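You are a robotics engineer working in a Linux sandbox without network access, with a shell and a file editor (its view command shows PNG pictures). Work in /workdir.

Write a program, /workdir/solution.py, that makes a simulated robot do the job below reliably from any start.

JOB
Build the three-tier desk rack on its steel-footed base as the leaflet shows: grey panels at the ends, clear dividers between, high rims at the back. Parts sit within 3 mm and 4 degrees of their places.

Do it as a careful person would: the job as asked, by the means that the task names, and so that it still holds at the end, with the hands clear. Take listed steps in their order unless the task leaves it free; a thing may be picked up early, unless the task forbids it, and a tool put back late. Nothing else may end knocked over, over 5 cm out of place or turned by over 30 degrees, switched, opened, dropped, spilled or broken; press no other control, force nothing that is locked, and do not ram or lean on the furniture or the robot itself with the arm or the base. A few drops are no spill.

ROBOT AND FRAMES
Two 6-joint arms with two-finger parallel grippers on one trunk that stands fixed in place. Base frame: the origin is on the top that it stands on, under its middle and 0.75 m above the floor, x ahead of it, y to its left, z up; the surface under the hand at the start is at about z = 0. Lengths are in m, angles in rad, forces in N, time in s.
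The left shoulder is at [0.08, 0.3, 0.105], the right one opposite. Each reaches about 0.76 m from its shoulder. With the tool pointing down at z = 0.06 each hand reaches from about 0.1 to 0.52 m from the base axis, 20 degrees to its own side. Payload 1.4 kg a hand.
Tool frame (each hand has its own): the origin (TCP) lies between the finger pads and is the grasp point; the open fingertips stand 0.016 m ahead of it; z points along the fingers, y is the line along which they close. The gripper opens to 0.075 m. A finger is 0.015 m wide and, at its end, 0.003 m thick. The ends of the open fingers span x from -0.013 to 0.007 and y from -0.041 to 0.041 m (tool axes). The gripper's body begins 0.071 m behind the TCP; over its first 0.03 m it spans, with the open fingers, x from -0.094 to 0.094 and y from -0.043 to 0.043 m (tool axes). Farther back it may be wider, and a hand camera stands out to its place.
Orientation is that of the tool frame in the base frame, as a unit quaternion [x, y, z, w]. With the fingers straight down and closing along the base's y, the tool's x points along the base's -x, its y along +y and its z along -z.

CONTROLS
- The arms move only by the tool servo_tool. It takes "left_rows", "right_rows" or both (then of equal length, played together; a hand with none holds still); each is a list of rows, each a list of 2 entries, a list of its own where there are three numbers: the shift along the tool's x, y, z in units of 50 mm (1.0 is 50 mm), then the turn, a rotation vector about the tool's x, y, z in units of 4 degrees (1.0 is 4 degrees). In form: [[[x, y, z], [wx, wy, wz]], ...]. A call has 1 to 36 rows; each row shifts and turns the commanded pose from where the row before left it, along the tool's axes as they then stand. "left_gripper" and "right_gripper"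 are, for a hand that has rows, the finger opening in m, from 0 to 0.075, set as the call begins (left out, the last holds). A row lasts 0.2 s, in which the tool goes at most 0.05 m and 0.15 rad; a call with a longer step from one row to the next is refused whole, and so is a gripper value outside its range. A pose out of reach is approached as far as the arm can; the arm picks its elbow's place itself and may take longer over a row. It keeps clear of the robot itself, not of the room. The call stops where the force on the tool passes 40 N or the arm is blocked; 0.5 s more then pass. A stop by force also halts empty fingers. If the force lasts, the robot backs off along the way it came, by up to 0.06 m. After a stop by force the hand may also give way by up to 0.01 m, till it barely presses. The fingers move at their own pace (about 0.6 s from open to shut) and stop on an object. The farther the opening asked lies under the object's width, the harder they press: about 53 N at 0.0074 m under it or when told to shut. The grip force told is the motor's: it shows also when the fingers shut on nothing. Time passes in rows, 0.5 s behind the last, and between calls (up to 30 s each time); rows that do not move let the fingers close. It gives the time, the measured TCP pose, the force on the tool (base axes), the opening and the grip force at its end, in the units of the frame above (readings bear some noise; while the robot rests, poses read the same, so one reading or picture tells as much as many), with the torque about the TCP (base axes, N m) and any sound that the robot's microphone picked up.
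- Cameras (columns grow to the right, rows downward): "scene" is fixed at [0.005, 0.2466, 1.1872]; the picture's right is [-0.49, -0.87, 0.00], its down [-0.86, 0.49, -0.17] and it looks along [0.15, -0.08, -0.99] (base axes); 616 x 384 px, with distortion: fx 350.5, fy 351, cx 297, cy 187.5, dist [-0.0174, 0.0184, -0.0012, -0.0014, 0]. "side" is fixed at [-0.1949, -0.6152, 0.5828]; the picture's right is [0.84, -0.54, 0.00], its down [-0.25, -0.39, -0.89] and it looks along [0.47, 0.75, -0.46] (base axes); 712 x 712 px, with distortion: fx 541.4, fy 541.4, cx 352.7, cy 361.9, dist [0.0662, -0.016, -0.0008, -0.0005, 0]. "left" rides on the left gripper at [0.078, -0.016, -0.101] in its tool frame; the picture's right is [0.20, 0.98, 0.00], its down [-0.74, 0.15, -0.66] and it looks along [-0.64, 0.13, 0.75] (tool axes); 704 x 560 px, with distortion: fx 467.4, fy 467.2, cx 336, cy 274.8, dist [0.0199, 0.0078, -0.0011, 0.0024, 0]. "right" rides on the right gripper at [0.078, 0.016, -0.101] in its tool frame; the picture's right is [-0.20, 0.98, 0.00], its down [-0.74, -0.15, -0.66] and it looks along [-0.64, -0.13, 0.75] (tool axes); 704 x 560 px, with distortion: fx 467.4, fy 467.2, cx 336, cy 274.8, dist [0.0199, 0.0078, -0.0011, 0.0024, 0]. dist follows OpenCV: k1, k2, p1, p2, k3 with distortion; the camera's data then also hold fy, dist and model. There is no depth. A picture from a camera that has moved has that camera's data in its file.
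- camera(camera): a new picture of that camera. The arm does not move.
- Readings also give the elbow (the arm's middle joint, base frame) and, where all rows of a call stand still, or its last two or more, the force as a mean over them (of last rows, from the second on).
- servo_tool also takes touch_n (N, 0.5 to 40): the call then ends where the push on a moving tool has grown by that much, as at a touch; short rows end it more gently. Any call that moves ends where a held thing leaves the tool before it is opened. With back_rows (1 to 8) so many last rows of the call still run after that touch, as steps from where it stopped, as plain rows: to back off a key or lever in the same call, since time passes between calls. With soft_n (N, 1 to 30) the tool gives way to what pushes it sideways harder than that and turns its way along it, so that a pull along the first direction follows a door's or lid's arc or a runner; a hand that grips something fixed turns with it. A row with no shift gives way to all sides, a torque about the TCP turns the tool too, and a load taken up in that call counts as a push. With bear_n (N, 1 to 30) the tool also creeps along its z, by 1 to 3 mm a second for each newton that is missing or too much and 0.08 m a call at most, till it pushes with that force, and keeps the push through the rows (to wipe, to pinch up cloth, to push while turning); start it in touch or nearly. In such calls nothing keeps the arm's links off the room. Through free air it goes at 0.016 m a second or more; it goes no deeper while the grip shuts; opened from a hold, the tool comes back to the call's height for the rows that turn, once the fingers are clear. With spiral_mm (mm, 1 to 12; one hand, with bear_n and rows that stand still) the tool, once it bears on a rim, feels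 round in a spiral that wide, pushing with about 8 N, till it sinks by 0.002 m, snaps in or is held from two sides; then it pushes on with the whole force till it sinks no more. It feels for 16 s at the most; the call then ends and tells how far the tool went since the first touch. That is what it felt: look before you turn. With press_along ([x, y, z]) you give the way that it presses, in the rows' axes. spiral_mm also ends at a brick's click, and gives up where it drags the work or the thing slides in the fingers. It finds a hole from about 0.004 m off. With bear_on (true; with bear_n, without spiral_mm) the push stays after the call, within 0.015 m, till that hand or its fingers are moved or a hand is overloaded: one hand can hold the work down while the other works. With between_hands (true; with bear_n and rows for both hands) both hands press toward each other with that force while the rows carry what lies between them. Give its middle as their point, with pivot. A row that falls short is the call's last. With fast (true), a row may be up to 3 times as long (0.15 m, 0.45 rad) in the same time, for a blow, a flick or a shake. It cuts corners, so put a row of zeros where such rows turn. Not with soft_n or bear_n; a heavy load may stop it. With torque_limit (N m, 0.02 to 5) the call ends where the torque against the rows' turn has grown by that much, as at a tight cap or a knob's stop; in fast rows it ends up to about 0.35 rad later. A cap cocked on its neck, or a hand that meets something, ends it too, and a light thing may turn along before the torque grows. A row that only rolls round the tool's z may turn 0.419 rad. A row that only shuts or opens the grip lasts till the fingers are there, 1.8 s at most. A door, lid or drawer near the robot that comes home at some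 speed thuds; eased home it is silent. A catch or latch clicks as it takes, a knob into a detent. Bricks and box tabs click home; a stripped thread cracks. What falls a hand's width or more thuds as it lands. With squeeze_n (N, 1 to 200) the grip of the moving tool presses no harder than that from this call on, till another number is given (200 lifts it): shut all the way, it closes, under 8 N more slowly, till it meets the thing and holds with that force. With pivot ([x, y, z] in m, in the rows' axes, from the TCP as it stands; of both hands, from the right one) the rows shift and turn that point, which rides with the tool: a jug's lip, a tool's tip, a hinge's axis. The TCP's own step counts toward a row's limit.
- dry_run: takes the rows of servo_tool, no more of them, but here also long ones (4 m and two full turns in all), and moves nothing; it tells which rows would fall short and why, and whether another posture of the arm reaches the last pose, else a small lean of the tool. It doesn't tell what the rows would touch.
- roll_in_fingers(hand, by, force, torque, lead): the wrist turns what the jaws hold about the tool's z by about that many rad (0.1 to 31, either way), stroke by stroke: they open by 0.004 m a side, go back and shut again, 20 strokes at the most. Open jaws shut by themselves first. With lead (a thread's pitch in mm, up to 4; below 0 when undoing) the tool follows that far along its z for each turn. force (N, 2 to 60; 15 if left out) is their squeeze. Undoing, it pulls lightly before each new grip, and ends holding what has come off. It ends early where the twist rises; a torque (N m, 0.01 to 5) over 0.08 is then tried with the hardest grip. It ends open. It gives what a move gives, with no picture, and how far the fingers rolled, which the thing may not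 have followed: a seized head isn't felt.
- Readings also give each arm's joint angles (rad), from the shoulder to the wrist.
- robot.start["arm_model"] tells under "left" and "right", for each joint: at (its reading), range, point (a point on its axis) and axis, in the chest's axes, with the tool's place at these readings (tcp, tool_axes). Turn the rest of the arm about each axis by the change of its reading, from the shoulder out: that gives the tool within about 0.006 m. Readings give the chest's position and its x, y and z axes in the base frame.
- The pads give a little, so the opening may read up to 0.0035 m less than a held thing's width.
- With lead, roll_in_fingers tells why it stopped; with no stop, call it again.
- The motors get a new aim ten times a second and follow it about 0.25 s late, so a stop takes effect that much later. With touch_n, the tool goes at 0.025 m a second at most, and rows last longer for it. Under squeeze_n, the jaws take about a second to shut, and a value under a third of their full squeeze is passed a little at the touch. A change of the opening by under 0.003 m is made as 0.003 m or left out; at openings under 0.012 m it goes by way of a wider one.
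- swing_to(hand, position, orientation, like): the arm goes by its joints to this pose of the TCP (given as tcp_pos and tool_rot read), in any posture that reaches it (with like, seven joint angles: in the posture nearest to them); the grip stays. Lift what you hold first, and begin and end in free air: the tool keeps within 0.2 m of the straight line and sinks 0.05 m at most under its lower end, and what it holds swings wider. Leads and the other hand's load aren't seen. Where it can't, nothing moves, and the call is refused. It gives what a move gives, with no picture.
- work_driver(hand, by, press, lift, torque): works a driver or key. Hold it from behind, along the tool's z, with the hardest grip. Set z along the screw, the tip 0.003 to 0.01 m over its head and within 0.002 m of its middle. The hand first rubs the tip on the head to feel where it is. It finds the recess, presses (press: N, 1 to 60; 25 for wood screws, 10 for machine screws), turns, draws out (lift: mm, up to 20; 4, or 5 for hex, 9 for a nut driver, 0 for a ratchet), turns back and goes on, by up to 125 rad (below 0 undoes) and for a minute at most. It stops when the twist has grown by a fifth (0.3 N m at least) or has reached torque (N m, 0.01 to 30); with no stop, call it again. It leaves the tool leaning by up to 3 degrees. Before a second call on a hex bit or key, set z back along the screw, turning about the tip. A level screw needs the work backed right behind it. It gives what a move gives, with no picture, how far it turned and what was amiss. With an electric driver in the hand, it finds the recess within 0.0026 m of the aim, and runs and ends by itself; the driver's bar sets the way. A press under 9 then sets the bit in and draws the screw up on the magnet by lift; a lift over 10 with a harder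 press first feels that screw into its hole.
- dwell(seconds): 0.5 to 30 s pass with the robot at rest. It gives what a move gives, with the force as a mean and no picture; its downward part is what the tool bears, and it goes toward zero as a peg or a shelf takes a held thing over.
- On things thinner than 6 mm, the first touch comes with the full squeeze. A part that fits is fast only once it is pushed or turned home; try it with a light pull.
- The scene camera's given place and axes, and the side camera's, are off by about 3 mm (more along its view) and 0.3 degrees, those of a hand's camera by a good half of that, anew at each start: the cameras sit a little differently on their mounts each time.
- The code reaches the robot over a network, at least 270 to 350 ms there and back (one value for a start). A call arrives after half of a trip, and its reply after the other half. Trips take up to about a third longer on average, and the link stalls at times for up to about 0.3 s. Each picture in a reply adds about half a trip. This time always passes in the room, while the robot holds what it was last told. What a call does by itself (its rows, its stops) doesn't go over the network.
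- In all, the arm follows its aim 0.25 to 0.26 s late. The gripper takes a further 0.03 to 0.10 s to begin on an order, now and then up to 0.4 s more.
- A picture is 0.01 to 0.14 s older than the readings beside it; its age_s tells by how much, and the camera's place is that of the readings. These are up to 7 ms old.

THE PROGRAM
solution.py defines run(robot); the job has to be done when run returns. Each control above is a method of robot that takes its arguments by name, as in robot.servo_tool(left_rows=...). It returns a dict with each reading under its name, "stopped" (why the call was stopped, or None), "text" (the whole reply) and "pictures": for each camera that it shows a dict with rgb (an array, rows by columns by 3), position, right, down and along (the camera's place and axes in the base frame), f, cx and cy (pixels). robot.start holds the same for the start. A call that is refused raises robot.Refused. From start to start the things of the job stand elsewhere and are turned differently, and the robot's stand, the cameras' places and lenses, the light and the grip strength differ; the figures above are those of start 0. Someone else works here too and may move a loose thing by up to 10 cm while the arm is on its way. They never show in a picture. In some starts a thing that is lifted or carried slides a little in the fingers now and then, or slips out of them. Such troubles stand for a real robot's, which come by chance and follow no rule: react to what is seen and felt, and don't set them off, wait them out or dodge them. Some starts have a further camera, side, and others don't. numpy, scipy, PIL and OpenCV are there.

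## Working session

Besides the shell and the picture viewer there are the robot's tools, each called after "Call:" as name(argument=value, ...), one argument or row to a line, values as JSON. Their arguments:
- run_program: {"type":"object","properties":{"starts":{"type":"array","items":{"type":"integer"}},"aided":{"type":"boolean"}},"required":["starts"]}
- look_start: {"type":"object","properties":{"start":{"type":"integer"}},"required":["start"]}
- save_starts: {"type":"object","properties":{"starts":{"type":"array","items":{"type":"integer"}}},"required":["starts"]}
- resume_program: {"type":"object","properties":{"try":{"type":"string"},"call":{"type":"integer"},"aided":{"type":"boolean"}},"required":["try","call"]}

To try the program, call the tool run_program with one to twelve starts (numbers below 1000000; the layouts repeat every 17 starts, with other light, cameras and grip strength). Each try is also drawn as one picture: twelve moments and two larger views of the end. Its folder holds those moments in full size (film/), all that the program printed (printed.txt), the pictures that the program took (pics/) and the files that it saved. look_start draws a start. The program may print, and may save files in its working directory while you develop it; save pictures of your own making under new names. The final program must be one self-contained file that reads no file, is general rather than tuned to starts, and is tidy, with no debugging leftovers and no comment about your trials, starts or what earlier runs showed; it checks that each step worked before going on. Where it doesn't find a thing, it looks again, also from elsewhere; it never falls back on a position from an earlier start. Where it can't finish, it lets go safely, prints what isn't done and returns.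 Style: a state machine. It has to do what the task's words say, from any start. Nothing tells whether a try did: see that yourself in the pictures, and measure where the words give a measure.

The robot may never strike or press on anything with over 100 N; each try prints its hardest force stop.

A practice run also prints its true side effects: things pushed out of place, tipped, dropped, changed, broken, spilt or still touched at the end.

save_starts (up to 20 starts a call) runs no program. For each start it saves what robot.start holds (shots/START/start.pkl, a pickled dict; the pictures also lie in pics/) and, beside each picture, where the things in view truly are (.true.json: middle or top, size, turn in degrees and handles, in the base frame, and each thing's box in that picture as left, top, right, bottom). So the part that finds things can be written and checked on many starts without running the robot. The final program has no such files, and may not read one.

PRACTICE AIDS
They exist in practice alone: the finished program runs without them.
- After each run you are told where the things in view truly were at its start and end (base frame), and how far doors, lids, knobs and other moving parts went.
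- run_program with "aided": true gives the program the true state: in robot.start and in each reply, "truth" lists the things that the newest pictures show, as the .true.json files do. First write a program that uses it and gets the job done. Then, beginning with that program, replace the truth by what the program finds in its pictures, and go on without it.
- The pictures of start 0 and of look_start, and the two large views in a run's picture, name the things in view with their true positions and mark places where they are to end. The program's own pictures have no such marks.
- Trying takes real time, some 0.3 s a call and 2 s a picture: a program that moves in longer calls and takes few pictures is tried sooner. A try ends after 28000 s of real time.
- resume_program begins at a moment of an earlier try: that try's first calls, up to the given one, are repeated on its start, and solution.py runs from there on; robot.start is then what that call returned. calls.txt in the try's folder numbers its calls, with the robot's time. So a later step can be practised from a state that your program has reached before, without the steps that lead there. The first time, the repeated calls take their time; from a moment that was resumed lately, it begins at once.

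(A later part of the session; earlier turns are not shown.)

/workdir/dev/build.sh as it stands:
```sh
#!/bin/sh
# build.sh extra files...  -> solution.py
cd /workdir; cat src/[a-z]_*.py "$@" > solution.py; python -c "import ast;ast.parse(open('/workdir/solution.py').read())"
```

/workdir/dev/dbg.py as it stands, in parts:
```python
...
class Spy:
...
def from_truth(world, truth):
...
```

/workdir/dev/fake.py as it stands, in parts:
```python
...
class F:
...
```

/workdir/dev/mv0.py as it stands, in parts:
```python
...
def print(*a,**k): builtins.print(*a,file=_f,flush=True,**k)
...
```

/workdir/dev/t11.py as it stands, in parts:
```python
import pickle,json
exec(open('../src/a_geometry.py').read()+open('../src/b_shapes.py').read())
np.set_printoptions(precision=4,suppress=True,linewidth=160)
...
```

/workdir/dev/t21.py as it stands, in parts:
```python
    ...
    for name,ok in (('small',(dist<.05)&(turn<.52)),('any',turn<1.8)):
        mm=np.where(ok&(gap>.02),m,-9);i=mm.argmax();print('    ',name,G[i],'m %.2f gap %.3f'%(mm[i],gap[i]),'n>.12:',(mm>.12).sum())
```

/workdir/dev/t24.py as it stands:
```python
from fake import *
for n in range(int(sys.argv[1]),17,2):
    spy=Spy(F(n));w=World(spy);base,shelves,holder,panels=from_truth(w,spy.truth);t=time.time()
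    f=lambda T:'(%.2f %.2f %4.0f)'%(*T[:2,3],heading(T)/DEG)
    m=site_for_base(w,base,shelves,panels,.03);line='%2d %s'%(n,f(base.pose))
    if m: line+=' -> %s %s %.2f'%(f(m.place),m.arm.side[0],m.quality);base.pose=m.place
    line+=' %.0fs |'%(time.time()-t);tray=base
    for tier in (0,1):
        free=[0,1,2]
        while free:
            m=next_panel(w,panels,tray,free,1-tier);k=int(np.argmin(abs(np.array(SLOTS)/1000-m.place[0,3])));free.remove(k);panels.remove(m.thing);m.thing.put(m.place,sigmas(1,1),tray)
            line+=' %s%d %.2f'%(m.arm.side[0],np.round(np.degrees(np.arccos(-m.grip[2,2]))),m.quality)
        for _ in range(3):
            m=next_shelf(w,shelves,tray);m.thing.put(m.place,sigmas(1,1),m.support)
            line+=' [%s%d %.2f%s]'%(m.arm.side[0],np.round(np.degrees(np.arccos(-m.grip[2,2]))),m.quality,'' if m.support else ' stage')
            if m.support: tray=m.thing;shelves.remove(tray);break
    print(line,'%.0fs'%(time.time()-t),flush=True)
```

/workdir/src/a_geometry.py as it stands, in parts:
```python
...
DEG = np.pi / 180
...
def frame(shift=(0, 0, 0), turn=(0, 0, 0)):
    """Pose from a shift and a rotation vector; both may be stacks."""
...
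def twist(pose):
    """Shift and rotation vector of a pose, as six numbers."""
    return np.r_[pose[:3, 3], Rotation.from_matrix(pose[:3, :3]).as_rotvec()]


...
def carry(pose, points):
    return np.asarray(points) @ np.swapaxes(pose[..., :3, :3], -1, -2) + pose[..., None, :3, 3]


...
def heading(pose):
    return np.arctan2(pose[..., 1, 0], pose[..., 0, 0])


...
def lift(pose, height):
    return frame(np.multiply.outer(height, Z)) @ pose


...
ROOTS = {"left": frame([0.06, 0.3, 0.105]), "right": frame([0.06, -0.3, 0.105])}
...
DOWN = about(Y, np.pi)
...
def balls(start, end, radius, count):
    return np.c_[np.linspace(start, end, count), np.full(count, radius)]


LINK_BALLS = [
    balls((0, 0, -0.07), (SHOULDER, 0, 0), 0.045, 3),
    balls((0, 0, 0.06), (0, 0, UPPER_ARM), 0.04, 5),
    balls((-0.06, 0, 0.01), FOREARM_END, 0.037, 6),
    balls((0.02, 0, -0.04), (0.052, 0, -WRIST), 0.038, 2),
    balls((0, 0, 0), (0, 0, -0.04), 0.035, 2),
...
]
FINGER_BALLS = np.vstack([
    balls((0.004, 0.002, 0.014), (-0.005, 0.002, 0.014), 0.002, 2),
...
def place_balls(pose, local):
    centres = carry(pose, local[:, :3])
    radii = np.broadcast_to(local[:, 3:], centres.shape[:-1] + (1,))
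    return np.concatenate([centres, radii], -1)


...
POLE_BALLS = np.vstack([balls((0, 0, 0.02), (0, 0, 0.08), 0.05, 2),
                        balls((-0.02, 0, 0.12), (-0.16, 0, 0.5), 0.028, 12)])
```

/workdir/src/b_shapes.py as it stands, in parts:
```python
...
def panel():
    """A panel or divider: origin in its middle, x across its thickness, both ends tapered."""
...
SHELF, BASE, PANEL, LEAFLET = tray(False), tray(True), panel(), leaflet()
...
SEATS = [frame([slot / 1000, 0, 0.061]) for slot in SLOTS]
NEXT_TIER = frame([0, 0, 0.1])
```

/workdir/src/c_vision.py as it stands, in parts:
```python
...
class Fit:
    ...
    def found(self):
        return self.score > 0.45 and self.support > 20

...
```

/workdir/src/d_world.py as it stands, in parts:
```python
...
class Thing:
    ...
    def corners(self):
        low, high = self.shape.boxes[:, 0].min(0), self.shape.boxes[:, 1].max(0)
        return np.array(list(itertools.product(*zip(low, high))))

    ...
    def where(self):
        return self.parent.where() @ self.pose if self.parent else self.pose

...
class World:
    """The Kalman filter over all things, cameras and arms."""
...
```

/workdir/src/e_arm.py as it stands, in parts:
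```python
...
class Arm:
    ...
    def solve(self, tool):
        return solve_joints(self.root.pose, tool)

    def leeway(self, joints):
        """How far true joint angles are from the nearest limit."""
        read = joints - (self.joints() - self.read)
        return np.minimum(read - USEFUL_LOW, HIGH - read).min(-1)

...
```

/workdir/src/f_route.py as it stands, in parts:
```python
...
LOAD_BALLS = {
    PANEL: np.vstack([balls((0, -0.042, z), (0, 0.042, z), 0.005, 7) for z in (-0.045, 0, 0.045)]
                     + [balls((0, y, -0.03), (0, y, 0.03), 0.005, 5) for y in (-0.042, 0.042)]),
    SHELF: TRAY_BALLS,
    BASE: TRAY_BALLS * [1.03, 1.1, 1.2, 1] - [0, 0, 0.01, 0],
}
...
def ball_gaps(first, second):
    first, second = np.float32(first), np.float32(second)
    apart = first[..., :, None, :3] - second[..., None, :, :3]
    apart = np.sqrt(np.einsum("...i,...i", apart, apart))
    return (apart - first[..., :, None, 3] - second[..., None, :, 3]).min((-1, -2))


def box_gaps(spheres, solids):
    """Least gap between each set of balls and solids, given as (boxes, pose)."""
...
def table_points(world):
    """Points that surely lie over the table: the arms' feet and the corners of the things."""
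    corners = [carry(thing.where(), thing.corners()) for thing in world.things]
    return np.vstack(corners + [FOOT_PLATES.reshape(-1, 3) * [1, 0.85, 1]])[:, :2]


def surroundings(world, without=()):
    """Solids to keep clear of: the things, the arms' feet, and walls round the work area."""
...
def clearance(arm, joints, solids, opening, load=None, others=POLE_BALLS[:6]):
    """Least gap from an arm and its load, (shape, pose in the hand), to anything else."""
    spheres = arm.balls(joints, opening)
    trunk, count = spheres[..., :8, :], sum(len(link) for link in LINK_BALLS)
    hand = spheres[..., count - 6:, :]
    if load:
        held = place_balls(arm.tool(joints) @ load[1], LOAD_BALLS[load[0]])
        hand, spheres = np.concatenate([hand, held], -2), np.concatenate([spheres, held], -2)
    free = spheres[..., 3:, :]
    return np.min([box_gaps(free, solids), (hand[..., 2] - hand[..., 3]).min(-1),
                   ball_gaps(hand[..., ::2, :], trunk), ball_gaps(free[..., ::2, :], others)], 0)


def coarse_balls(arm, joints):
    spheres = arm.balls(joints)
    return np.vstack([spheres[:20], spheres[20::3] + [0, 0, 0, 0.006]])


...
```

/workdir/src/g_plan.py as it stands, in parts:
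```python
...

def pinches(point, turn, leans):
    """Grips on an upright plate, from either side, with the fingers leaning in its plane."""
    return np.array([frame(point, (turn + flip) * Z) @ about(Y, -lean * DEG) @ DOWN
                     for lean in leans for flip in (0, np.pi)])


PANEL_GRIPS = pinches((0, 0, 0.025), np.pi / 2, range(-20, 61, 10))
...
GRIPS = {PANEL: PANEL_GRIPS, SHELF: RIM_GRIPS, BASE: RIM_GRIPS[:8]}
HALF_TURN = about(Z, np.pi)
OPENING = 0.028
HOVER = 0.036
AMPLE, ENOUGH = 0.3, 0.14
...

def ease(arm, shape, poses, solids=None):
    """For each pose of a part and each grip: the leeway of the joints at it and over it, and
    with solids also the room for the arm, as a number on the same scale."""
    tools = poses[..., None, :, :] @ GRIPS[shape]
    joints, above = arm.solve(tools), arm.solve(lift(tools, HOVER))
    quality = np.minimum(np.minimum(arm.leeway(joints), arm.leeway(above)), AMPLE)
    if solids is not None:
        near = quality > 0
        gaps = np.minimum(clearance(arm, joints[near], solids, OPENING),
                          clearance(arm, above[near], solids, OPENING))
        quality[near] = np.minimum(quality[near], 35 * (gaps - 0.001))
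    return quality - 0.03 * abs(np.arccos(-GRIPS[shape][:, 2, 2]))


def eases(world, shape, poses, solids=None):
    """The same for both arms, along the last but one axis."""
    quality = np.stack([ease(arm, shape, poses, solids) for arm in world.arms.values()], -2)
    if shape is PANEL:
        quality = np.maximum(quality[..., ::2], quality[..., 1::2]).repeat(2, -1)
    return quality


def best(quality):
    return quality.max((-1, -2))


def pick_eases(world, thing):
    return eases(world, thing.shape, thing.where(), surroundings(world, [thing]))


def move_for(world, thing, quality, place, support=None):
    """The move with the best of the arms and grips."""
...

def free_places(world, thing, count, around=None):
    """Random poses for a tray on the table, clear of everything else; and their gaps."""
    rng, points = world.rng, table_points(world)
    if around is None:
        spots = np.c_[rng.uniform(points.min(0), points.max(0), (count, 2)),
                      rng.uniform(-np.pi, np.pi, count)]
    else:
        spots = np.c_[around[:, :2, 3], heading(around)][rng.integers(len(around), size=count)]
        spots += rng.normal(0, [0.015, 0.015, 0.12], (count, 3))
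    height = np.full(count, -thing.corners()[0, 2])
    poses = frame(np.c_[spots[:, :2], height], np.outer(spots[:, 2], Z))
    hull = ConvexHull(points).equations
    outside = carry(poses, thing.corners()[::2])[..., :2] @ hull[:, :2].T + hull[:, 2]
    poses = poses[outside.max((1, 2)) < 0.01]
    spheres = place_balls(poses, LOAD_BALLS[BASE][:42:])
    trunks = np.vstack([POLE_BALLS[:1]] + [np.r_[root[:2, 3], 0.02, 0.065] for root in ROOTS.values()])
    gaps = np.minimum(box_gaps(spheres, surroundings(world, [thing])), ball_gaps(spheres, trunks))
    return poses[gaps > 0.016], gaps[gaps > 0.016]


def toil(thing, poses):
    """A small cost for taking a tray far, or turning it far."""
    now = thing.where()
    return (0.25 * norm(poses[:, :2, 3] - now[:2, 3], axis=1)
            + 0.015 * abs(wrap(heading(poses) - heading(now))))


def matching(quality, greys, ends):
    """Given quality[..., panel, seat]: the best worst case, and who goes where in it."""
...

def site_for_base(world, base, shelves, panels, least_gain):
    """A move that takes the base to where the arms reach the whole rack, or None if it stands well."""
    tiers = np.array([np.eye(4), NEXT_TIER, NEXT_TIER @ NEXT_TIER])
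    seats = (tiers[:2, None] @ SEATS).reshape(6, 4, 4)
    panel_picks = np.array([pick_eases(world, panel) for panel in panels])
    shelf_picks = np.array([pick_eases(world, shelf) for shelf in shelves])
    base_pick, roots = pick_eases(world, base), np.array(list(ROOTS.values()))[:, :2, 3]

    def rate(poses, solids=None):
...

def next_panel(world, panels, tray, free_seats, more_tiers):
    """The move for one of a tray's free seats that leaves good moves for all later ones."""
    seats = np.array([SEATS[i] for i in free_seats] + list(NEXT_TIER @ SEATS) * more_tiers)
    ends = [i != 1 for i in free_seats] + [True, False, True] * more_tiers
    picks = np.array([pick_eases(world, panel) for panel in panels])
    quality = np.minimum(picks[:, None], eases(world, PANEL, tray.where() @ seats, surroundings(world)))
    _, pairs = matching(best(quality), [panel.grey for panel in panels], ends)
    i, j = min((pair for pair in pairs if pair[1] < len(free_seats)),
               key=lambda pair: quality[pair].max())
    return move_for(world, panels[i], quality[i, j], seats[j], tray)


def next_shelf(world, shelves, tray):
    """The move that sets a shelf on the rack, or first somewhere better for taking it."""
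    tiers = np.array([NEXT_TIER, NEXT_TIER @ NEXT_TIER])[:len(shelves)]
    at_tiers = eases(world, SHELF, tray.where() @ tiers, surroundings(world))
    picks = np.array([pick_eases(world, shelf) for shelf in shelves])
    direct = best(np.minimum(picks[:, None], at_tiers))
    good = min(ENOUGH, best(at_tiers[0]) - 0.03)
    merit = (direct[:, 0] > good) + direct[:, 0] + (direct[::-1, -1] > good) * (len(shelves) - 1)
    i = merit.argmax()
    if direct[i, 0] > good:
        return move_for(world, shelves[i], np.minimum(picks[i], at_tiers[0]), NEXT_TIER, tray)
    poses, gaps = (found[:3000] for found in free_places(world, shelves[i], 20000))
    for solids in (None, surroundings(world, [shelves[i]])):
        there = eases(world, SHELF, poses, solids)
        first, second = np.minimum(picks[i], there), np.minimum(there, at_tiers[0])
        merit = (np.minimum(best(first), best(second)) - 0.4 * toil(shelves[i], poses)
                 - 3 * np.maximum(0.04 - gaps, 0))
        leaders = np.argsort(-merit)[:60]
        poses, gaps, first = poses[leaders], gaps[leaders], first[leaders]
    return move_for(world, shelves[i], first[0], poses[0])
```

```bash
cd /workdir && python - <<'E'
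p='src/g_plan.py'; s=open(p).read()
old=s[s.index("def free_places("):s.index("def toil(")]
new='''def free_places(world, thing, count, gone=(), around=None):
    """Random poses for a tray on the table, clear of everything else; and their gaps."""
    rng, points = world.rng, table_points(world)
    if around is None:
        spots = np.c_[rng.uniform(points.min(0), points.max(0), (10 * count, 2)),
                      rng.uniform(-np.pi, np.pi, 10 * count)]
    else:
        spots = np.c_[around[:, :2, 3], heading(around)][rng.integers(len(around), size=3 * count)]
        spots += rng.normal(0, [0.012, 0.012, 0.1], spots.shape)
    height = np.full(len(spots), -thing.corners()[0, 2])
    poses = frame(np.c_[spots[:, :2], height], np.outer(spots[:, 2], Z))
    hull = ConvexHull(points).equations
    outside = carry(poses, thing.corners()[::2])[..., :2] @ hull[:, :2].T + hull[:, 2]
    poses = poses[outside.max((1, 2)) < 0.01]
    spheres = place_balls(poses, LOAD_BALLS[BASE][:42])
    trunks = np.vstack([POLE_BALLS[:1]] + [np.r_[root[:2, 3], 0.02, 0.05] for root in ROOTS.values()])
    gaps = np.minimum(box_gaps(spheres, surroundings(world, [thing, *gone])), ball_gaps(spheres, trunks))
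    return poses[gaps > 0.016][:count], gaps[gaps > 0.016][:count]


def apart(first, second):
    """For two stacks of poses: whether trays there would leave room between them."""
    spine = balls((-0.11, 0, 0), (0.11, 0, 0), 0.082, 4)
    return ball_gaps(place_balls(first, spine)[:, None], place_balls(second, spine)) > 0


'''
s=s.replace(old,new)
old=s[s.index("def site_for_base("):s.index("def next_panel(")]
new='''class Sites:
    """Rates poses for the base by how well the arms would reach all parts of the rack."""

    def __init__(self, world, base, shelves, panels):
        self.world, self.base, self.greys = world, base, [panel.grey for panel in panels]
        self.panel_picks = np.array([pick_eases(world, panel) for panel in panels])
        self.base_pick, self.solids = pick_eases(world, base), surroundings(world, [base])
        self.supply = {}
        for (i, shelf), tier in itertools.product(enumerate(shelves), (0, 1)):
            gone = [base] + shelves * tier
            poses, _ = free_places(world, shelf, 600, gone)
            pick = pick_eases(world, shelf)
            there = eases(world, SHELF, poses, surroundings(world, gone + [shelf]))
            there = np.minimum(best(np.minimum(pick, there))[:, None, None], there)
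            useful = np.unique(np.argsort(-there, 0)[:6])
            self.supply[i, tier] = pick, poses[useful], np.float32(there[useful])

    def rate(self, poses, solids):
        tiers = np.array([np.eye(4), NEXT_TIER, NEXT_TIER @ NEXT_TIER])
        seats = (tiers[:2, None] @ SEATS).reshape(6, 4, 4)
        at_seats = eases(self.world, PANEL, poses[:, None] @ seats, solids)
        at_tiers = eases(self.world, SHELF, poses[:, None] @ tiers[1:], solids)
        panels, _ = matching(best(np.minimum(self.panel_picks[:, None], at_seats[:, None])),
                             self.greys, [True, False, True] * 2)
        merit = {}
        for (i, tier), (pick, places, there) in self.supply.items():
            staged = np.where(apart(poses, places)[..., None, None], there, -9).max(1)
            merit[i, tier] = np.maximum(best(np.minimum(pick, at_tiers[:, tier])),
                                        best(np.minimum(staged, at_tiers[:, tier])) - 0.04)
        shelves = np.array([[merit[0, 0], merit[1, 1]], [merit[1, 0], merit[0, 1]]])
        steps = np.concatenate([shelves, np.array([[panels]] * 2)], 1)
        sight = np.max([norm(poses[:, :2, 3] - root[:2, 3], axis=1) for root in ROOTS.values()], 0)
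        return (steps.min(1) + 0.8 * steps.mean(1)).max(0) - 0.4 * np.maximum(sight - 0.55, 0)

    def reach(self, poses, solids):
        return np.minimum(self.base_pick, eases(self.world, BASE, poses, solids))

    def rate_moved(self, poses, gaps, solids):
        return (self.rate(poses, solids) - toil(self.base, poses) - 2 * np.maximum(0.035 - gaps, 0)
                - 2 * np.maximum(0.15 - best(self.reach(poses, solids)), 0))

    def move(self, least_gain):
        """The move to a better site, or None if the base stands well enough."""
        poses, gaps = free_places(self.world, self.base, 5000)
        for solids, keep, count in ((None, 150, 0), (self.solids, 12, 150), (self.solids, 4, 80),
                                    (self.solids, 1, 0)):
            merits = self.rate_moved(poses, gaps, solids)
            leaders = np.argsort(-merits)[:keep]
            more, more_gaps = free_places(self.world, self.base, count, around=poses[leaders])
            poses, gaps = np.r_[poses[leaders], more], np.r_[gaps[leaders], more_gaps]
        if merits.max() < self.rate(self.base.where()[None], self.solids)[0] + least_gain:
            return None
        return move_for(self.world, self.base, self.reach(poses[0], self.solids), poses[0])


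'''
s=s.replace(old,new)
s=s.replace("poses, gaps = (found[:3000] for found in free_places(world, shelves[i], 20000))","poses, gaps = free_places(world, shelves[i], 4000)")
s=s.replace("leaders = np.argsort(-merit)[:60]","leaders = np.argsort(-merit)[:150]")
s=s.replace("np.outer(spots[:, 2], Z))\n    hull","np.outer(spots[:, 2], Z)) if count else np.zeros((0, 4, 4))\n    hull")
open(p,'w').write(s)
E
cd dev && sed -i 's/m=site_for_base(w,base,shelves,panels,.03)/m=Sites(w,base,shelves,panels).move(.03)/' t24.py && ./build.sh dev/dbg.py;export OMP_NUM_THREADS=1 OPENBLAS_NUM_THREADS=1; (python t24.py 0 > o0.txt 2>&1 &  python t24.py 1 > o1.txt 2>&1; wait); cat o0.txt o1.txt | sort -n
```

```text
 0 (0.24 0.21  101) -> (0.29 0.25  132) l 0.30 14s | r50 0.08 r40 0.09 l20 0.27 [l30 0.28] r50 0.08 l40 0.11 r60 0.27 [l10 0.10 stage] [l42 0.10] 16s
 1 (0.21 0.11  -79) -> (0.25 0.07  -46) l 0.30 15s | r20 0.19 r20 0.27 r20 0.29 [l42 0.21 stage] [l20 0.21] r40 0.19 r40 0.28 r30 0.28 [l0 0.30 stage] [l42 0.28] 18s
 2 (0.23 0.36  -84) -> (0.33 0.28  138) l 0.30 10s | l30 0.26 l10 0.27 l10 0.28 [l30 0.28] l40 0.13 r60 0.19 l40 0.23 [l42 -0.14 stage] [l42 0.14] 12s
 3 (0.29 0.24  136) -> (0.30 0.18  151) l 0.30 12s | r40 0.19 r40 0.19 r40 0.19 [l30 0.28] r60 0.27 r50 0.27 r50 0.27 [l42 0.28] 12s
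 4 (0.24 0.13  -70) -> (0.22 0.04  -30) l 0.30 14s | r10 0.23 r20 0.27 r20 0.27 [l30 0.28] r30 0.23 r30 0.26 r30 0.28 [l42 0.28] 14s
 5 (0.25 0.03   82) -> (0.22 0.04  -28) r 0.16 15s | r20 0.27 r20 0.27 r20 0.27 [l30 0.28] r30 0.26 r40 0.28 r30 0.28 [l0 0.30 stage] [l42 0.26] 16s
 6 (0.27 0.21  -92) -> (0.25 0.20  -70) l 0.30 11s | r50 0.08 l20 0.24 r20 0.27 [l0 0.30 stage] [l42 0.28] l30 0.08 l50 0.12 r40 0.28 [l0 -9.50 stage] [l0 -9.50 stage] [l0 -9.50 stage] 17s
 7 (0.26 0.35   73) -> (0.33 0.35  152) l 0.22 12s | l20 0.26 l10 0.27 l30 0.26 [l30 0.28] l60 0.17 l40 0.22 l60 0.26 [l42 0.14] 13s
 8 (0.23 0.20   82) -> (0.29 0.14  -10) l 0.20 14s | l30 0.22 r30 0.25 r20 0.28 [l30 0.28] r50 0.08 r40 0.19 r40 0.28 [l10 0.29 stage] [l42 0.26] 16s
 9 (0.27 -0.12  -91) -> (0.24 -0.03  -33) r 0.28 14s | r10 0.28 r10 0.28 r10 0.28 [l30 0.28] r30 0.28 r30 0.28 r30 0.28 [l0 0.27 stage] [l42 0.28] 16s
10 (0.22 -0.09 -177) -> (0.21 -0.10  -41) r 0.30 13s | r10 0.28 r10 0.28 r10 0.28 [l0 0.30 stage] [l30 0.28] r40 0.28 r40 0.28 r30 0.28 [r42 0.28 stage] [l42 0.28] 16s
11 (0.28 0.21 -147) -> (0.29 0.19  156) l 0.30 11s | l0 0.10 r40 0.19 r40 0.19 [l30 0.28] r50 0.24 r60 0.27 r50 0.27 [l42 0.28] 11s
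12 (0.24 0.04   57) -> (0.28 0.01  144) l 0.29 15s | r20 0.27 r20 0.27 r20 0.27 [l30 0.28] r30 0.26 r40 0.28 r30 0.28 [l42 0.28] 15s
13 (0.20 0.16   83) -> (0.23 0.05  147) l 0.29 11s | r10 0.23 r20 0.27 r20 0.27 [l20 0.15] r30 0.20 r30 0.26 r30 0.28 [l0 0.27 stage] [l42 0.22] 12s
14 (0.33 -0.14  -92) -> (0.29 -0.16  172) r 0.29 12s | r20 0.26 r10 0.27 r10 0.28 [r30 0.28] r50 0.08 r40 0.12 r40 0.22 [l0 0.29 stage] [r42 0.14] 14s
15 (0.29 0.20 -104) -> (0.27 0.20  118) l 0.30 12s | l20 0.24 l30 0.26 r30 0.20 [l20 0.11 stage] [l0 0.16 stage] [l30 0.20] l40 0.08 r50 0.27 r40 0.28 [l0 0.30 stage] [l42 0.10] 17s
16 (0.35 0.32  -93) -> (0.32 0.35 -116) l 0.28 8s | l20 0.27 l10 0.28 l20 0.27 [l42 0.27] l40 0.24 l50 0.27 l40 0.28 [l0 -9.50 stage] [l0 -9.50 stage] [l0 -9.50 stage] 11s
```

```bash
cd /workdir/dev && cat > t25.py <<'E'
from fake import *
np.set_printoptions(precision=2)
for n in (16,6):
    spy=Spy(F(n));w=World(spy);base,shelves,holder,panels=from_truth(w,spy.truth)
    S=Sites(w,base,shelves,panels);m=S.move(.03);print(n,twist(m.place),S.rate(m.place[None],S.solids))
    print('tier2',eases(w,SHELF,m.place@NEXT_TIER@NEXT_TIER,S.solids).clip(-1))
    for k,(pick,places,there) in S.supply.items(): print(k,len(places),pick.clip(-1)[0],there.max(0).clip(-1)[0])
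    print(S.panel_picks[:,:,::2].clip(-1))
    R=w.arms['right'];p=panels[5]
    for g in PANEL_GRIPS[10:]:
        q=R.solve(p.where()@g)
        if R.leeway(q)>0:
            b=R.balls(q,OPENING);gaps=box_gaps(b[:,None],surroundings(w,[p]));i=3+gaps[3:].argmin();print(q,i,len(b),gaps[i]*1000,b[i])
E
python t25.py
```

```text
16 [ 0.32  0.35  0.01 -0.   -0.   -2.03] [-11.39]
tier2 [[-0.3  -1.   -0.42 -1.   -0.57 -1.   -1.   -1.   -1.   -0.44 -1.   -0.3  -1.   -0.23 -1.   -0.17]
 [-1.   -1.   -1.   -1.   -1.   -1.   -1.   -1.   -1.   -1.   -1.   -1.   -1.   -1.   -1.   -1.  ]]
(0, 0) 34 [-0.82 -0.1  -0.83  0.11 -0.85  0.3  -0.88  0.29 -0.91  0.29 -0.95  0.28 -0.97  0.28 -0.98  0.28] [0.29 0.29 0.29 0.29 0.3  0.3  0.29 0.29 0.29 0.29 0.28 0.28 0.28 0.28 0.28 0.28]
(0, 1) 81 [-0.82 -0.1  -0.83  0.11 -0.85  0.3  -0.88  0.29 -0.91  0.29 -0.95  0.28 -0.97  0.28 -0.98  0.28] [0.29 0.29 0.29 0.29 0.3  0.3  0.29 0.29 0.29 0.29 0.28 0.28 0.28 0.28 0.28 0.28]
(1, 0) 15 [-1. -1. -1. -1. -1. -1. -1. -1. -1. -1. -1. -1. -1. -1. -1. -1.] [-1. -1. -1. -1. -1. -1. -1. -1. -1. -1. -1. -1. -1. -1. -1. -1.]
(1, 1) 57 [-1. -1. -1. -1. -1. -1. -1. -1. -1. -1. -1. -1. -1. -1. -1. -1.] [-1. -1. -1. -1. -1. -1. -1. -1. -1. -1. -1. -1. -1. -1. -1. -1.]
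[[[-0.07  0.08  0.24  0.28  0.27  0.26  0.19  0.08  0.  ]
  [ 0.1   0.01 -1.   -1.   -1.    0.13  0.19  0.08  0.  ]]

 [[-0.1   0.06  0.21  0.28  0.27  0.26  0.19  0.08  0.  ]
  [ 0.1   0.09  0.02 -0.03  0.17  0.26  0.19  0.08  0.  ]]

 [[-0.04  0.01  0.17  0.28  0.27  0.26  0.19  0.08  0.  ]
  [ 0.09  0.04 -0.01  0.15  0.27  0.26  0.19  0.08  0.  ]]

 [[ 0.03 -0.02  0.11  0.26  0.27  0.26  0.19  0.08  0.  ]
  [ 0.04 -0.01  0.1   0.25  0.27  0.26  0.19  0.08  0.  ]]

 [[ 0.08  0.04  0.    0.17  0.27  0.26  0.19  0.08  0.  ]
  [-0.03  0.    0.17  0.28  0.27  0.26  0.19  0.08  0.  ]]

 [[ 0.1   0.08  0.03  0.01  0.19  0.26  0.19  0.08  0.  ]
  [-0.11  0.05  0.21  0.28  0.27  0.26  0.19  0.08  0.  ]]]
[ 0.85 -0.03  2.05  0.75 -0.39 -0.78] 28 76 8.971784263849258 [ 0.28 -0.06  0.1   0.01]
[ 0.93 -0.11  2.18  0.6  -0.54 -0.8 ] 31 76 6.964188069105148 [ 0.27 -0.06  0.12  0.01]
[ 1.01 -0.17  2.31  0.44 -0.71 -0.8 ] 31 76 4.130605608224869 [ 0.26 -0.06  0.11  0.01]
[ 1.09 -0.21  2.44  0.23 -0.88 -0.77] 31 76 1.9945930689573288 [ 0.26 -0.06  0.11  0.01]
6 [ 0.25  0.2   0.01  0.    0.   -1.22] [-11.36]
tier2 [[-0.89 -0.27 -0.72 -0.37 -0.56 -0.49 -0.43 -0.65 -0.31 -0.83 -0.2  -1.   -0.14 -1.   -0.1  -1.  ]
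 [-1.   -1.   -1.   -1.   -1.   -1.   -1.   -1.   -1.   -1.   -1.   -1.   -1.   -1.   -1.   -1.  ]]
(0, 0) 67 [-0.75 -0.03 -0.77  0.16 -0.79  0.3  -0.83  0.29 -0.87  0.29 -0.91  0.28 -0.94  0.28 -0.96  0.28] [0.29 0.29 0.29 0.29 0.3  0.3  0.29 0.29 0.29 0.29 0.28 0.28 0.28 0.28 0.28 0.28]
(0, 1) 83 [-0.75 -0.03 -0.77  0.16 -0.79  0.3  -0.83  0.29 -0.87  0.29 -0.91  0.28 -0.94  0.28 -0.96  0.28] [0.29 0.29 0.29 0.29 0.3  0.3  0.29 0.29 0.29 0.29 0.28 0.28 0.28 0.28 0.28 0.28]
(1, 0) 51 [-1. -1. -1. -1. -1. -1. -1. -1. -1. -1. -1. -1. -1. -1. -1. -1.] [-1. -1. -1. -1. -1. -1. -1. -1. -1. -1. -1. -1. -1. -1. -1. -1.]
(1, 1) 50 [-1. -1. -1. -1. -1. -1. -1. -1. -1. -1. -1. -1. -1. -1. -1. -1.] [-1. -1. -1. -1. -1. -1. -1. -1. -1. -1. -1. -1. -1. -1. -1. -1.]
[[[ 0.1   0.14  0.15  0.26  0.27  0.26  0.19  0.08  0.  ]
  [ 0.1   0.11  0.19  0.28  0.27  0.26  0.19  0.08  0.  ]]

 [[ 0.1   0.18  0.12  0.17  0.27  0.26  0.19  0.08  0.  ]
  [ 0.1   0.11  0.23  0.28  0.27  0.26  0.19  0.08  0.  ]]

 [[ 0.1   0.17  0.05  0.03  0.16  0.26  0.19  0.08  0.  ]
  [ 0.05  0.13  0.25  0.28  0.27  0.26  0.19  0.08  0.  ]]

 [[ 0.1   0.   -0.2  -1.   -0.19  0.08  0.19  0.08  0.  ]
  [ 0.01  0.13  0.26  0.28  0.27  0.26  0.19  0.08  0.  ]]

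 [[-1.   -1.   -1.   -1.   -1.   -1.   -1.   -0.14  0.  ]
  [ 0.01  0.13  0.25  0.28  0.27  0.26  0.19  0.08  0.  ]]

 [[-1.   -1.   -1.   -1.   -1.   -1.   -1.   -1.   -1.  ]
  [ 0.01  0.13  0.25  0.28  0.27  0.26  0.09 -0.09 -0.25]]]
[ 0.44 -0.62  2.46  0.82 -0.21 -0.39] 28 76 8.971784263849258 [ 0.23 -0.21  0.1   0.01]
[ 0.53 -0.79  2.58  0.73 -0.33 -0.42] 31 76 6.964193657040596 [ 0.22 -0.21  0.12  0.01]
```

```bash
cd /workdir && python - <<'E'
p='src/g_plan.py'; s=open(p).read()
old=s[s.index("def pinches("):s.index("HALF_TURN =")]
new='''def pinches(point, turn, leans, back=0.0):
    """Grips on an upright plate, from either side, with the fingers leaning in its plane."""
    return np.array([frame(point, (turn + flip) * Z) @ frame(-back * np.sin(lean * DEG) * X, -lean * DEG * Y)
                     @ DOWN for lean in leans for flip in (0, np.pi)])


def lean_of(grips):
    return np.arccos(-grips[..., 2, 2])


PANEL_GRIPS = pinches((0, 0, 0.026), np.pi / 2, range(-20, 61, 10), 0.034)
RIM_GRIPS = np.r_[pinches((0, 0.049, 0.0465), 0, (-20, -10, 0, 10, 20, 30, 36, 42)),
                  pinches((0, 0.049, 0.045), 0, (48, 55), 0.058)]
END_GRIPS = np.concatenate([pinches((x, 0, 0.046), np.pi / 2, (0, 20, 40)) for x in (-0.1478, 0.1478)])
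GRIPS = {PANEL: PANEL_GRIPS, SHELF: np.r_[RIM_GRIPS, END_GRIPS], BASE: RIM_GRIPS[:12]}
HANDICAPS = {shape: 0.03 * lean_of(grips) + np.minimum(2 * abs(grips[:, 0, 3]), 0.12)
             for shape, grips in GRIPS.items()}
'''
s=s.replace(old,new)
s=s.replace("return quality - 0.03 * abs(np.arccos(-GRIPS[shape][:, 2, 2]))","""if shape is SHELF:
        quality[..., len(RIM_GRIPS):] -= 9 * (poses[..., 2, 3:] > 0.05)
    return quality - HANDICAPS[shape]""")
open(p,'w').write(s)
E
cd dev && sed -i "s/'' if m.support else ' stage')/('' if m.support else ' stage')+(' gx%d'%(abs(m.grip[0,3])*1000) if abs(m.grip[0,3])>.01 else ''))/" t24.py && ./build.sh dev/dbg.py;export OMP_NUM_THREADS=1 OPENBLAS_NUM_THREADS=1; (python t24.py 0 > o0.txt 2>&1 &  python t24.py 1 > o1.txt 2>&1; wait); cat o0.txt o1.txt | sort -n
```

```text
 0 (0.24 0.21  101) -> (0.29 0.20  165) l 0.30 15s | r30 0.19 r40 0.20 r40 0.22 [l30 0.28] r60 0.26 r50 0.27 r50 0.27 [l10 0.25 stage] [l42 0.24] 16s
 1 (0.21 0.11  -79) -> (0.24 0.06  142) r 0.16 16s | r10 0.22 r10 0.22 r20 0.28 [l30 0.28] r60 0.26 r30 0.27 r30 0.28 [l42 0.21] 16s
 2 (0.23 0.36  -84) -> (0.33 0.26  155) l 0.30 10s | l20 0.22 r60 0.26 r50 0.27 [l30 0.28] r60 0.24 r60 0.27 r60 0.27 [l42 0.28] 10s
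 3 (0.29 0.24  136) -> (0.30 0.20  145) l 0.30 12s | r60 0.26 r30 0.27 r30 0.27 [l30 0.28] r60 0.26 r60 0.26 r50 0.27 [l42 0.28] 12s
 4 (0.24 0.13  -70) -> (0.22 0.04  -31) l 0.30 13s | r10 0.25 r10 0.25 r20 0.28 [l30 0.28] r60 0.26 r30 0.27 r30 0.28 [l42 0.27] 13s
 5 (0.25 0.03   82) -> (0.24 0.04  133) l 0.29 13s | r20 0.28 r20 0.28 r10 0.29 [l20 0.15] r40 0.28 r30 0.28 r30 0.28 [l42 0.28] 14s
 6 (0.27 0.21  -92) -> (0.26 0.18  112) l 0.30 13s | l10 0.23 r30 0.27 r20 0.29 [l30 0.28] l40 0.02 r60 0.26 r50 0.27 [l40 0.16 stage gx147] [l20 0.17 stage gx147] [l36 0.28 stage] 17s
 7 (0.26 0.35   73) -> (0.32 0.26  159) l 0.18 15s | l10 0.20 r60 0.26 r50 0.27 [l30 0.28] r60 0.20 r60 0.26 r60 0.27 [l42 0.28] 16s
 8 (0.23 0.20   82) -> (0.30 0.14   -4) l 0.20 18s | r20 0.19 l60 0.24 r20 0.25 [l30 0.28] r30 0.20 r60 0.26 r40 0.28 [l10 0.29 stage] [l42 0.24] 20s
 9 (0.27 -0.12  -91) -> (0.24 -0.03  -31) l 0.29 16s | r10 0.29 r10 0.29 r10 0.29 [l30 0.28] r40 0.28 r30 0.28 r30 0.28 [l0 0.27 stage] [l42 0.28] 17s
10 (0.22 -0.09 -177) -> (0.22 -0.11  -45) r 0.30 19s | r10 0.29 r10 0.29 r10 0.29 [l0 0.30 stage] [l30 0.28] r40 0.28 r40 0.28 r40 0.28 [r42 0.28 stage] [l42 0.28] 23s
11 (0.28 0.21 -147) -> (0.29 0.20  145) l 0.30 10s | r60 0.26 r30 0.27 r30 0.27 [l30 0.28] r60 0.26 r60 0.26 r50 0.27 [l42 0.28] 11s
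12 (0.24 0.04   57) -> (0.27 0.02  144) l 0.29 19s | r20 0.28 r20 0.28 r20 0.28 [l30 0.28] r30 0.27 r30 0.28 r30 0.28 [l42 0.28] 19s
13 (0.20 0.16   83) -> (0.24 0.02  -27) r 0.17 11s | r10 0.26 r20 0.28 r10 0.29 [l30 0.28] r30 0.27 r30 0.27 r30 0.27 [l36 0.15] 12s
14 (0.33 -0.14  -92) -> (0.33 -0.12  -86) r 0.29 14s | r20 0.28 r20 0.28 r10 0.29 [l42 0.24] r60 0.26 r50 0.27 r30 0.28 [l55 0.14 gx47] 15s
15 (0.29 0.20 -104) -> (0.16 0.01   64) l 0.30 13s | r10 0.18 l20 0.12 r10 0.20 [l40 0.16 stage gx147] [l30 0.18] l20 -0.04 l10 -0.14 l50 0.08 [l0 0.30 stage] [l0 0.30 stage] [l0 0.30 stage] 18s
16 (0.35 0.32  -93) -> (0.18 -0.11  111) l 0.28 8s | r20 0.28 r20 0.28 r10 0.29 [l30 0.28] r20 -0.04 r60 0.11 r40 0.15 [l40 0.16 stage gx147] [l42 0.28] 9s
```

```bash
cd /workdir && python - <<'E'
p='src/g_plan.py'; s=open(p).read()
old=s[s.index("def ease(arm"):s.index("def best(quality)")]
new='''def ease(arm, shape, poses, solids=None, trays=None):
    """For each pose of a part and each grip: the leeway of the joints at it and over it, and
    with solids also the room for the arm, as a number on the same scale. `trays` are the
    poses of racks that are yet to be built under the part."""
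    tools = poses[..., None, :, :] @ GRIPS[shape]
    joints, above = arm.solve(tools), arm.solve(lift(tools, HOVER))
    quality = np.minimum(np.minimum(arm.leeway(joints), arm.leeway(above)), AMPLE)
    if shape is SHELF:
        quality[..., len(RIM_GRIPS):] -= 9 * (poses[..., 2, 3:] > 0.05)
    near = quality > 0
    if solids is not None and near.any():
        gaps = clearance(arm, joints[near], solids, OPENING)
        if trays is not None:
            frames = np.broadcast_to(inv(trays)[..., None, :, :], tools.shape)[near]
            links = arm.balls(joints[near])[:, :LINK_COUNT]
            links[..., :3] = carry(frames, links[..., :3])
            gaps = np.minimum(gaps, box_gaps(links, [(RACK_OUTLINE, np.eye(4))]) - 0.008)
        quality[near] = np.minimum(quality[near], 35 * (gaps - 0.001))
    return np.maximum(quality, -1) - HANDICAPS[shape]


def eases(world, shape, *arguments):
    """The same for both arms, along the last but one axis."""
    quality = np.stack([ease(arm, shape, *arguments) for arm in world.arms.values()], -2)
    if shape is PANEL:
        quality = np.maximum(quality[..., ::2], quality[..., 1::2]).repeat(2, -1)
    return quality


'''
s=s.replace(old,new)
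s=s.replace("HALF_TURN =","RACK_OUTLINE = np.array([[(-0.15, -0.052, -0.3), (0.15, 0.052, 0.05)],\n                         [(-0.128, -0.046, 0), (0.128, 0.046, 0.11)]])\nHALF_TURN =")
s=s.replace('''        at_seats = eases(self.world, PANEL, poses[:, None] @ seats, solids)
        at_tiers = eases(self.world, SHELF, poses[:, None] @ tiers[1:], solids)
''','''        trays = poses[:, None] @ tiers[:2]
        at_seats = eases(self.world, PANEL, poses[:, None] @ seats, solids, trays.repeat(3, 1))
        at_tiers = eases(self.world, SHELF, trays @ NEXT_TIER, solids, trays)
''')
s=s.replace('''        for solids, keep, count in ((None, 150, 0), (self.solids, 12, 150), (self.solids, 4, 80),
                                    (self.solids, 1, 0)):
            merits = self.rate_moved(poses, gaps, solids)
            leaders = np.argsort(-merits)[:keep]
''','''        for solids, keep, count in ((None, 200, 0), (self.solids, 14, 200), (self.solids, 4, 100),
                                    (self.solids, 1, 0)):
            merits = self.rate_moved(poses, gaps, solids)
            order = np.argsort(-merits)
            cells = np.c_[poses[order, :2, 3] / 0.03, heading(poses[order]) / 0.25].round()
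            leaders = order[np.sort(np.unique(cells, axis=0, return_index=True)[1])[:keep]]
''')
open(p,'w').write(s)
p='src/f_route.py'; s=open(p).read()
s=s.replace("    trunk, count = spheres[..., :8, :], sum(len(link) for link in LINK_BALLS)\n    hand = spheres[..., count - 6:, :]","    trunk, hand = spheres[..., :8, :], spheres[..., LINK_COUNT - 6:, :]")
s=s.replace("spheres[:20], spheres[20::3]","spheres[:LINK_COUNT], spheres[LINK_COUNT::3]")
open(p,'w').write(s)
p='src/a_geometry.py'; s=open(p).read()
s=s.replace("FINGER_BALLS = np","LINK_COUNT = sum(len(link) for link in LINK_BALLS)\nFINGER_BALLS = np",1)
open(p,'w').write(s)
E
cd dev && sed -i "s/m=Sites(w,base,shelves,panels).move(.03);line='%2d %s'%(n,f(base.pose))/S=Sites(w,base,shelves,panels);m=S.move(.03);line='%2d %s R%.2f'%(n,f(base.pose),S.rate(m.place[None],S.solids)[0]\/1.8)/" t24.py && ./build.sh dev/dbg.py;export OMP_NUM_THREADS=1 OPENBLAS_NUM_THREADS=1; (python t24.py 0 > o0.txt 2>&1 &  python t24.py 1 > o1.txt 2>&1; wait); cat o0.txt o1.txt | sort -n
```

```text
 0 (0.24 0.21  101) R0.21 -> (0.29 0.21  165) l 0.30 10s | r30 0.19 r40 0.20 r40 0.20 [l30 0.28] r60 0.26 r60 0.27 r50 0.27 [l10 0.21 stage] [l42 0.25] 11s
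 1 (0.21 0.11  -79) R0.22 -> (0.25 0.05  142) r 0.18 11s | r10 0.23 r10 0.24 r20 0.28 [l30 0.28] r60 0.26 r30 0.27 r30 0.28 [l42 0.21] 11s
 2 (0.23 0.36  -84) R0.22 -> (0.33 0.26  156) l 0.30 7s | l20 0.21 r60 0.26 r50 0.27 [l30 0.28] r60 0.26 r60 0.27 r60 0.27 [l42 0.26] 7s
 3 (0.29 0.24  136) R0.27 -> (0.30 0.20  144) l 0.30 8s | r60 0.26 r30 0.27 r50 0.27 [l30 0.28] r60 0.26 r60 0.26 r50 0.27 [l42 0.28] 8s
 4 (0.24 0.13  -70) R0.26 -> (0.22 0.04  -32) l 0.30 9s | r10 0.25 r10 0.25 r20 0.28 [l30 0.28] r60 0.26 r30 0.27 r30 0.28 [l42 0.28] 10s
 5 (0.25 0.03   82) R0.25 -> (0.24 0.05  128) l 0.30 10s | r20 0.27 r20 0.28 r10 0.29 [l20 0.15] r40 0.28 r30 0.28 r30 0.28 [l42 0.28] 10s
 6 (0.27 0.21  -92) R0.06 -> (0.32 0.26   32) l 0.30 9s | r60 0.06 r30 0.11 l20 0.28 [l0 0.30 stage] [l30 0.28] l60 0.04 l50 0.12 r60 0.27 [l40 0.16 stage gx147] [l42 0.09] 11s
 7 (0.26 0.35   73) R0.18 -> (0.30 0.27  152) l 0.21 9s | l20 0.18 l20 0.24 r50 0.27 [l30 0.28] r60 0.17 r60 0.27 r60 0.27 [l42 0.23] 10s
 8 (0.23 0.20   82) R0.21 -> (0.30 0.14   -3) l 0.20 12s | r20 0.19 r20 0.25 l60 0.25 [l30 0.28] r30 0.20 r60 0.26 r40 0.28 [l10 0.26 stage] [l42 0.24] 13s
 9 (0.27 -0.12  -91) R0.25 -> (0.24 -0.03  -31) l 0.29 12s | r10 0.29 r10 0.29 r10 0.29 [l30 0.28] r40 0.28 r30 0.28 r30 0.28 [l0 0.29 stage] [l42 0.28] 13s
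10 (0.22 -0.09 -177) R0.23 -> (0.21 -0.12  -44) r 0.30 11s | r10 0.29 r10 0.29 r10 0.29 [l0 0.30 stage] [l30 0.28] r40 0.28 r40 0.28 r40 0.28 [r42 0.28 stage] [l42 0.27] 13s
11 (0.28 0.21 -147) R0.27 -> (0.29 0.20  144) l 0.30 10s | r60 0.26 r30 0.27 r50 0.27 [l30 0.28] r60 0.26 r60 0.26 r50 0.27 [l42 0.27] 10s
12 (0.24 0.04   57) R0.27 -> (0.27 0.02  144) l 0.29 15s | r20 0.28 r20 0.28 r20 0.28 [l30 0.28] r30 0.27 r30 0.28 r30 0.28 [l42 0.28] 15s
13 (0.20 0.16   83) R0.26 -> (0.23 0.02  -28) r 0.16 7s | r10 0.25 r20 0.28 r10 0.29 [l30 0.28] r30 0.27 r30 0.27 r30 0.28 [l36 0.15] 8s
14 (0.33 -0.14  -92) R0.20 -> (0.33 -0.12  -87) r 0.29 10s | r20 0.28 r20 0.28 r10 0.29 [l42 0.26] r60 0.26 r50 0.27 r30 0.28 [l55 0.14 gx47] 10s
15 (0.29 0.20 -104) R0.14 -> (0.16 0.02   68) l 0.30 11s | r0 0.17 l20 0.12 r0 0.19 [l40 0.16 stage gx147] [l36 0.18] l20 -0.06 l10 -0.14 l50 0.04 [l0 0.30 stage] [l0 0.30 stage] [l0 0.30 stage] 16s
16 (0.35 0.32  -93) R0.02 -> (0.35 0.39 -126) l 0.28 8s | l30 0.27 l20 0.28 l10 0.29 [l30 0.28] l60 0.03 l60 0.15 l50 0.21 [l40 0.15 stage gx147] [l42 0.06] 9s
```

```bash
cd /workdir/dev && cat > t26.py <<'E'
from fake import *
np.set_printoptions(precision=2)
def parts(S,poses):
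    tiers=np.array([np.eye(4),NEXT_TIER,NEXT_TIER@NEXT_TIER]);seats=(tiers[:2,None]@SEATS).reshape(6,4,4);trays=poses[:,None]@tiers[:2]
    a=eases(S.world,PANEL,poses[:,None]@seats,S.solids,trays.repeat(3,1));t=eases(S.world,SHELF,trays@NEXT_TIER,S.solids,trays)
    p,_=matching(best(np.minimum(S.panel_picks[:,None],a[:,None])),S.greys,[True,False,True]*2)
    return np.c_[p,best(a).min(1),best(t),best(S.reach(poses,S.solids))]
for n in (16,6,15):
  for gone in (0,1):
    spy=Spy(F(n));w=World(spy);base,shelves,holder,panels=from_truth(w,spy.truth)
    S=Sites(w,base,shelves,panels)
    if gone: S.solids=surroundings(w,[base]+shelves)
    poses,gaps=free_places(w,base,2500,shelves*gone);P=parts(S,poses);print(n,'shelves gone',gone,len(poses))
    for name,cols in (('all',[0,2,3]),('handover',[1,2,3])):
        for i in np.argsort(-P[:,cols].min(1))[:3]: print('  ',name,poses[i,:2,3],round(heading(poses[i])/DEG),'gap %.3f'%gaps[i],P[i],'R %.2f'%(S.rate(poses[i:i+1],S.solids)[0]/1.8))
E
python t26.py
```

```text
16 shelves gone 0 332
   all [0.34 0.47] 169 gap 0.017 [0.19 0.18 0.28 0.16 0.28] R -0.11
   all [0.36 0.51] 173 gap 0.017 [0.15 0.14 0.28 0.18 0.28] R -0.12
   all [0.37 0.47] 164 gap 0.034 [0.17 0.16 0.28 0.13 0.28] R -0.11
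   handover [0.34 0.47] 169 gap 0.017 [0.19 0.18 0.28 0.16 0.28] R -0.11
   handover [0.36 0.51] 173 gap 0.017 [0.15 0.14 0.28 0.18 0.28] R -0.12
   handover [0.37 0.47] 164 gap 0.034 [0.17 0.16 0.28 0.13 0.28] R -0.11
16 shelves gone 1 1545
   all [0.38 0.56] 176 gap 0.149 [0.22 0.22 0.28 0.18 0.28] R 0.06
   all [0.26 0.63] 102 gap 0.149 [0.26 0.27 0.28 0.18 0.29] R -0.05
   all [0.42 0.52] 76 gap 0.029 [0.2  0.19 0.28 0.18 0.29] R 0.01
   handover [0.38 0.56] 176 gap 0.149 [0.22 0.22 0.28 0.18 0.28] R 0.06
   handover [0.26 0.63] 102 gap 0.149 [0.26 0.27 0.28 0.18 0.29] R -0.05
   handover [0.42 0.52] 76 gap 0.029 [0.2  0.19 0.28 0.18 0.29] R 0.01
6 shelves gone 0 642
   all [0.21 0.11] -143 gap 0.025 [0.23 0.26 0.28 0.22 0.3 ] R -0.08
   all [0.2  0.12] -142 gap 0.025 [0.2  0.22 0.28 0.21 0.3 ] R -0.37
   all [0.22 0.11] -149 gap 0.021 [0.26 0.28 0.28 0.19 0.3 ] R -0.02
   handover [0.21 0.11] -143 gap 0.025 [0.23 0.26 0.28 0.22 0.3 ] R -0.08
   handover [0.2  0.12] -142 gap 0.025 [0.2  0.22 0.28 0.21 0.3 ] R -0.37
   handover [0.21 0.14] -147 gap 0.031 [0.2  0.27 0.28 0.19 0.3 ] R -0.34
6 shelves gone 1 2327
   all [0.21 0.11] -143 gap 0.025 [0.23 0.26 0.28 0.22 0.3 ] R -0.08
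   all [0.2  0.12] -142 gap 0.025 [0.2  0.22 0.28 0.21 0.3 ] R -0.37
   all [0.22 0.13] 48 gap 0.017 [0.22 0.25 0.28 0.19 0.3 ] R -0.33
   handover [0.21 0.11] -143 gap 0.025 [0.23 0.26 0.28 0.22 0.3 ] R -0.08
   handover [0.2  0.12] -142 gap 0.025 [0.2  0.22 0.28 0.21 0.3 ] R -0.37
   handover [0.2  0.16] 55 gap 0.032 [0.16 0.2  0.28 0.19 0.28] R -0.34
15 shelves gone 0 438
   all [0.23 0.08] -148 gap 0.018 [0.26 0.28 0.28 0.25 0.3 ] R -0.07
   all [0.21 0.11] -143 gap 0.024 [0.23 0.28 0.28 0.23 0.3 ] R -0.38
   all [0.2  0.11] -142 gap 0.023 [0.22 0.24 0.28 0.22 0.3 ] R -0.37
   handover [0.2  0.06] 54 gap 0.016 [0.22 0.28 0.28 0.28 0.3 ] R -0.17
   handover [0.22 0.09] -127 gap 0.024 [-0.02  0.28  0.28  0.28  0.3 ] R -0.34
   handover [0.24 0.09] -135 gap 0.018 [0.15 0.28 0.28 0.28 0.3 ] R -0.08
15 shelves gone 1 2438
   all [0.23 0.08] -148 gap 0.018 [0.26 0.28 0.28 0.25 0.3 ] R -0.07
   all [0.21 0.11] -143 gap 0.024 [0.23 0.28 0.28 0.23 0.3 ] R -0.38
   all [0.2  0.11] -142 gap 0.023 [0.22 0.24 0.28 0.22 0.3 ] R -0.37
   handover [0.22 0.09] -127 gap 0.024 [-0.02  0.28  0.28  0.28  0.3 ] R -0.34
   handover [0.2  0.06] 54 gap 0.016 [0.22 0.28 0.28 0.28 0.3 ] R -0.17
   handover [0.24 0.09] -135 gap 0.018 [0.15 0.28 0.28 0.28 0.3 ] R -0.08
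```

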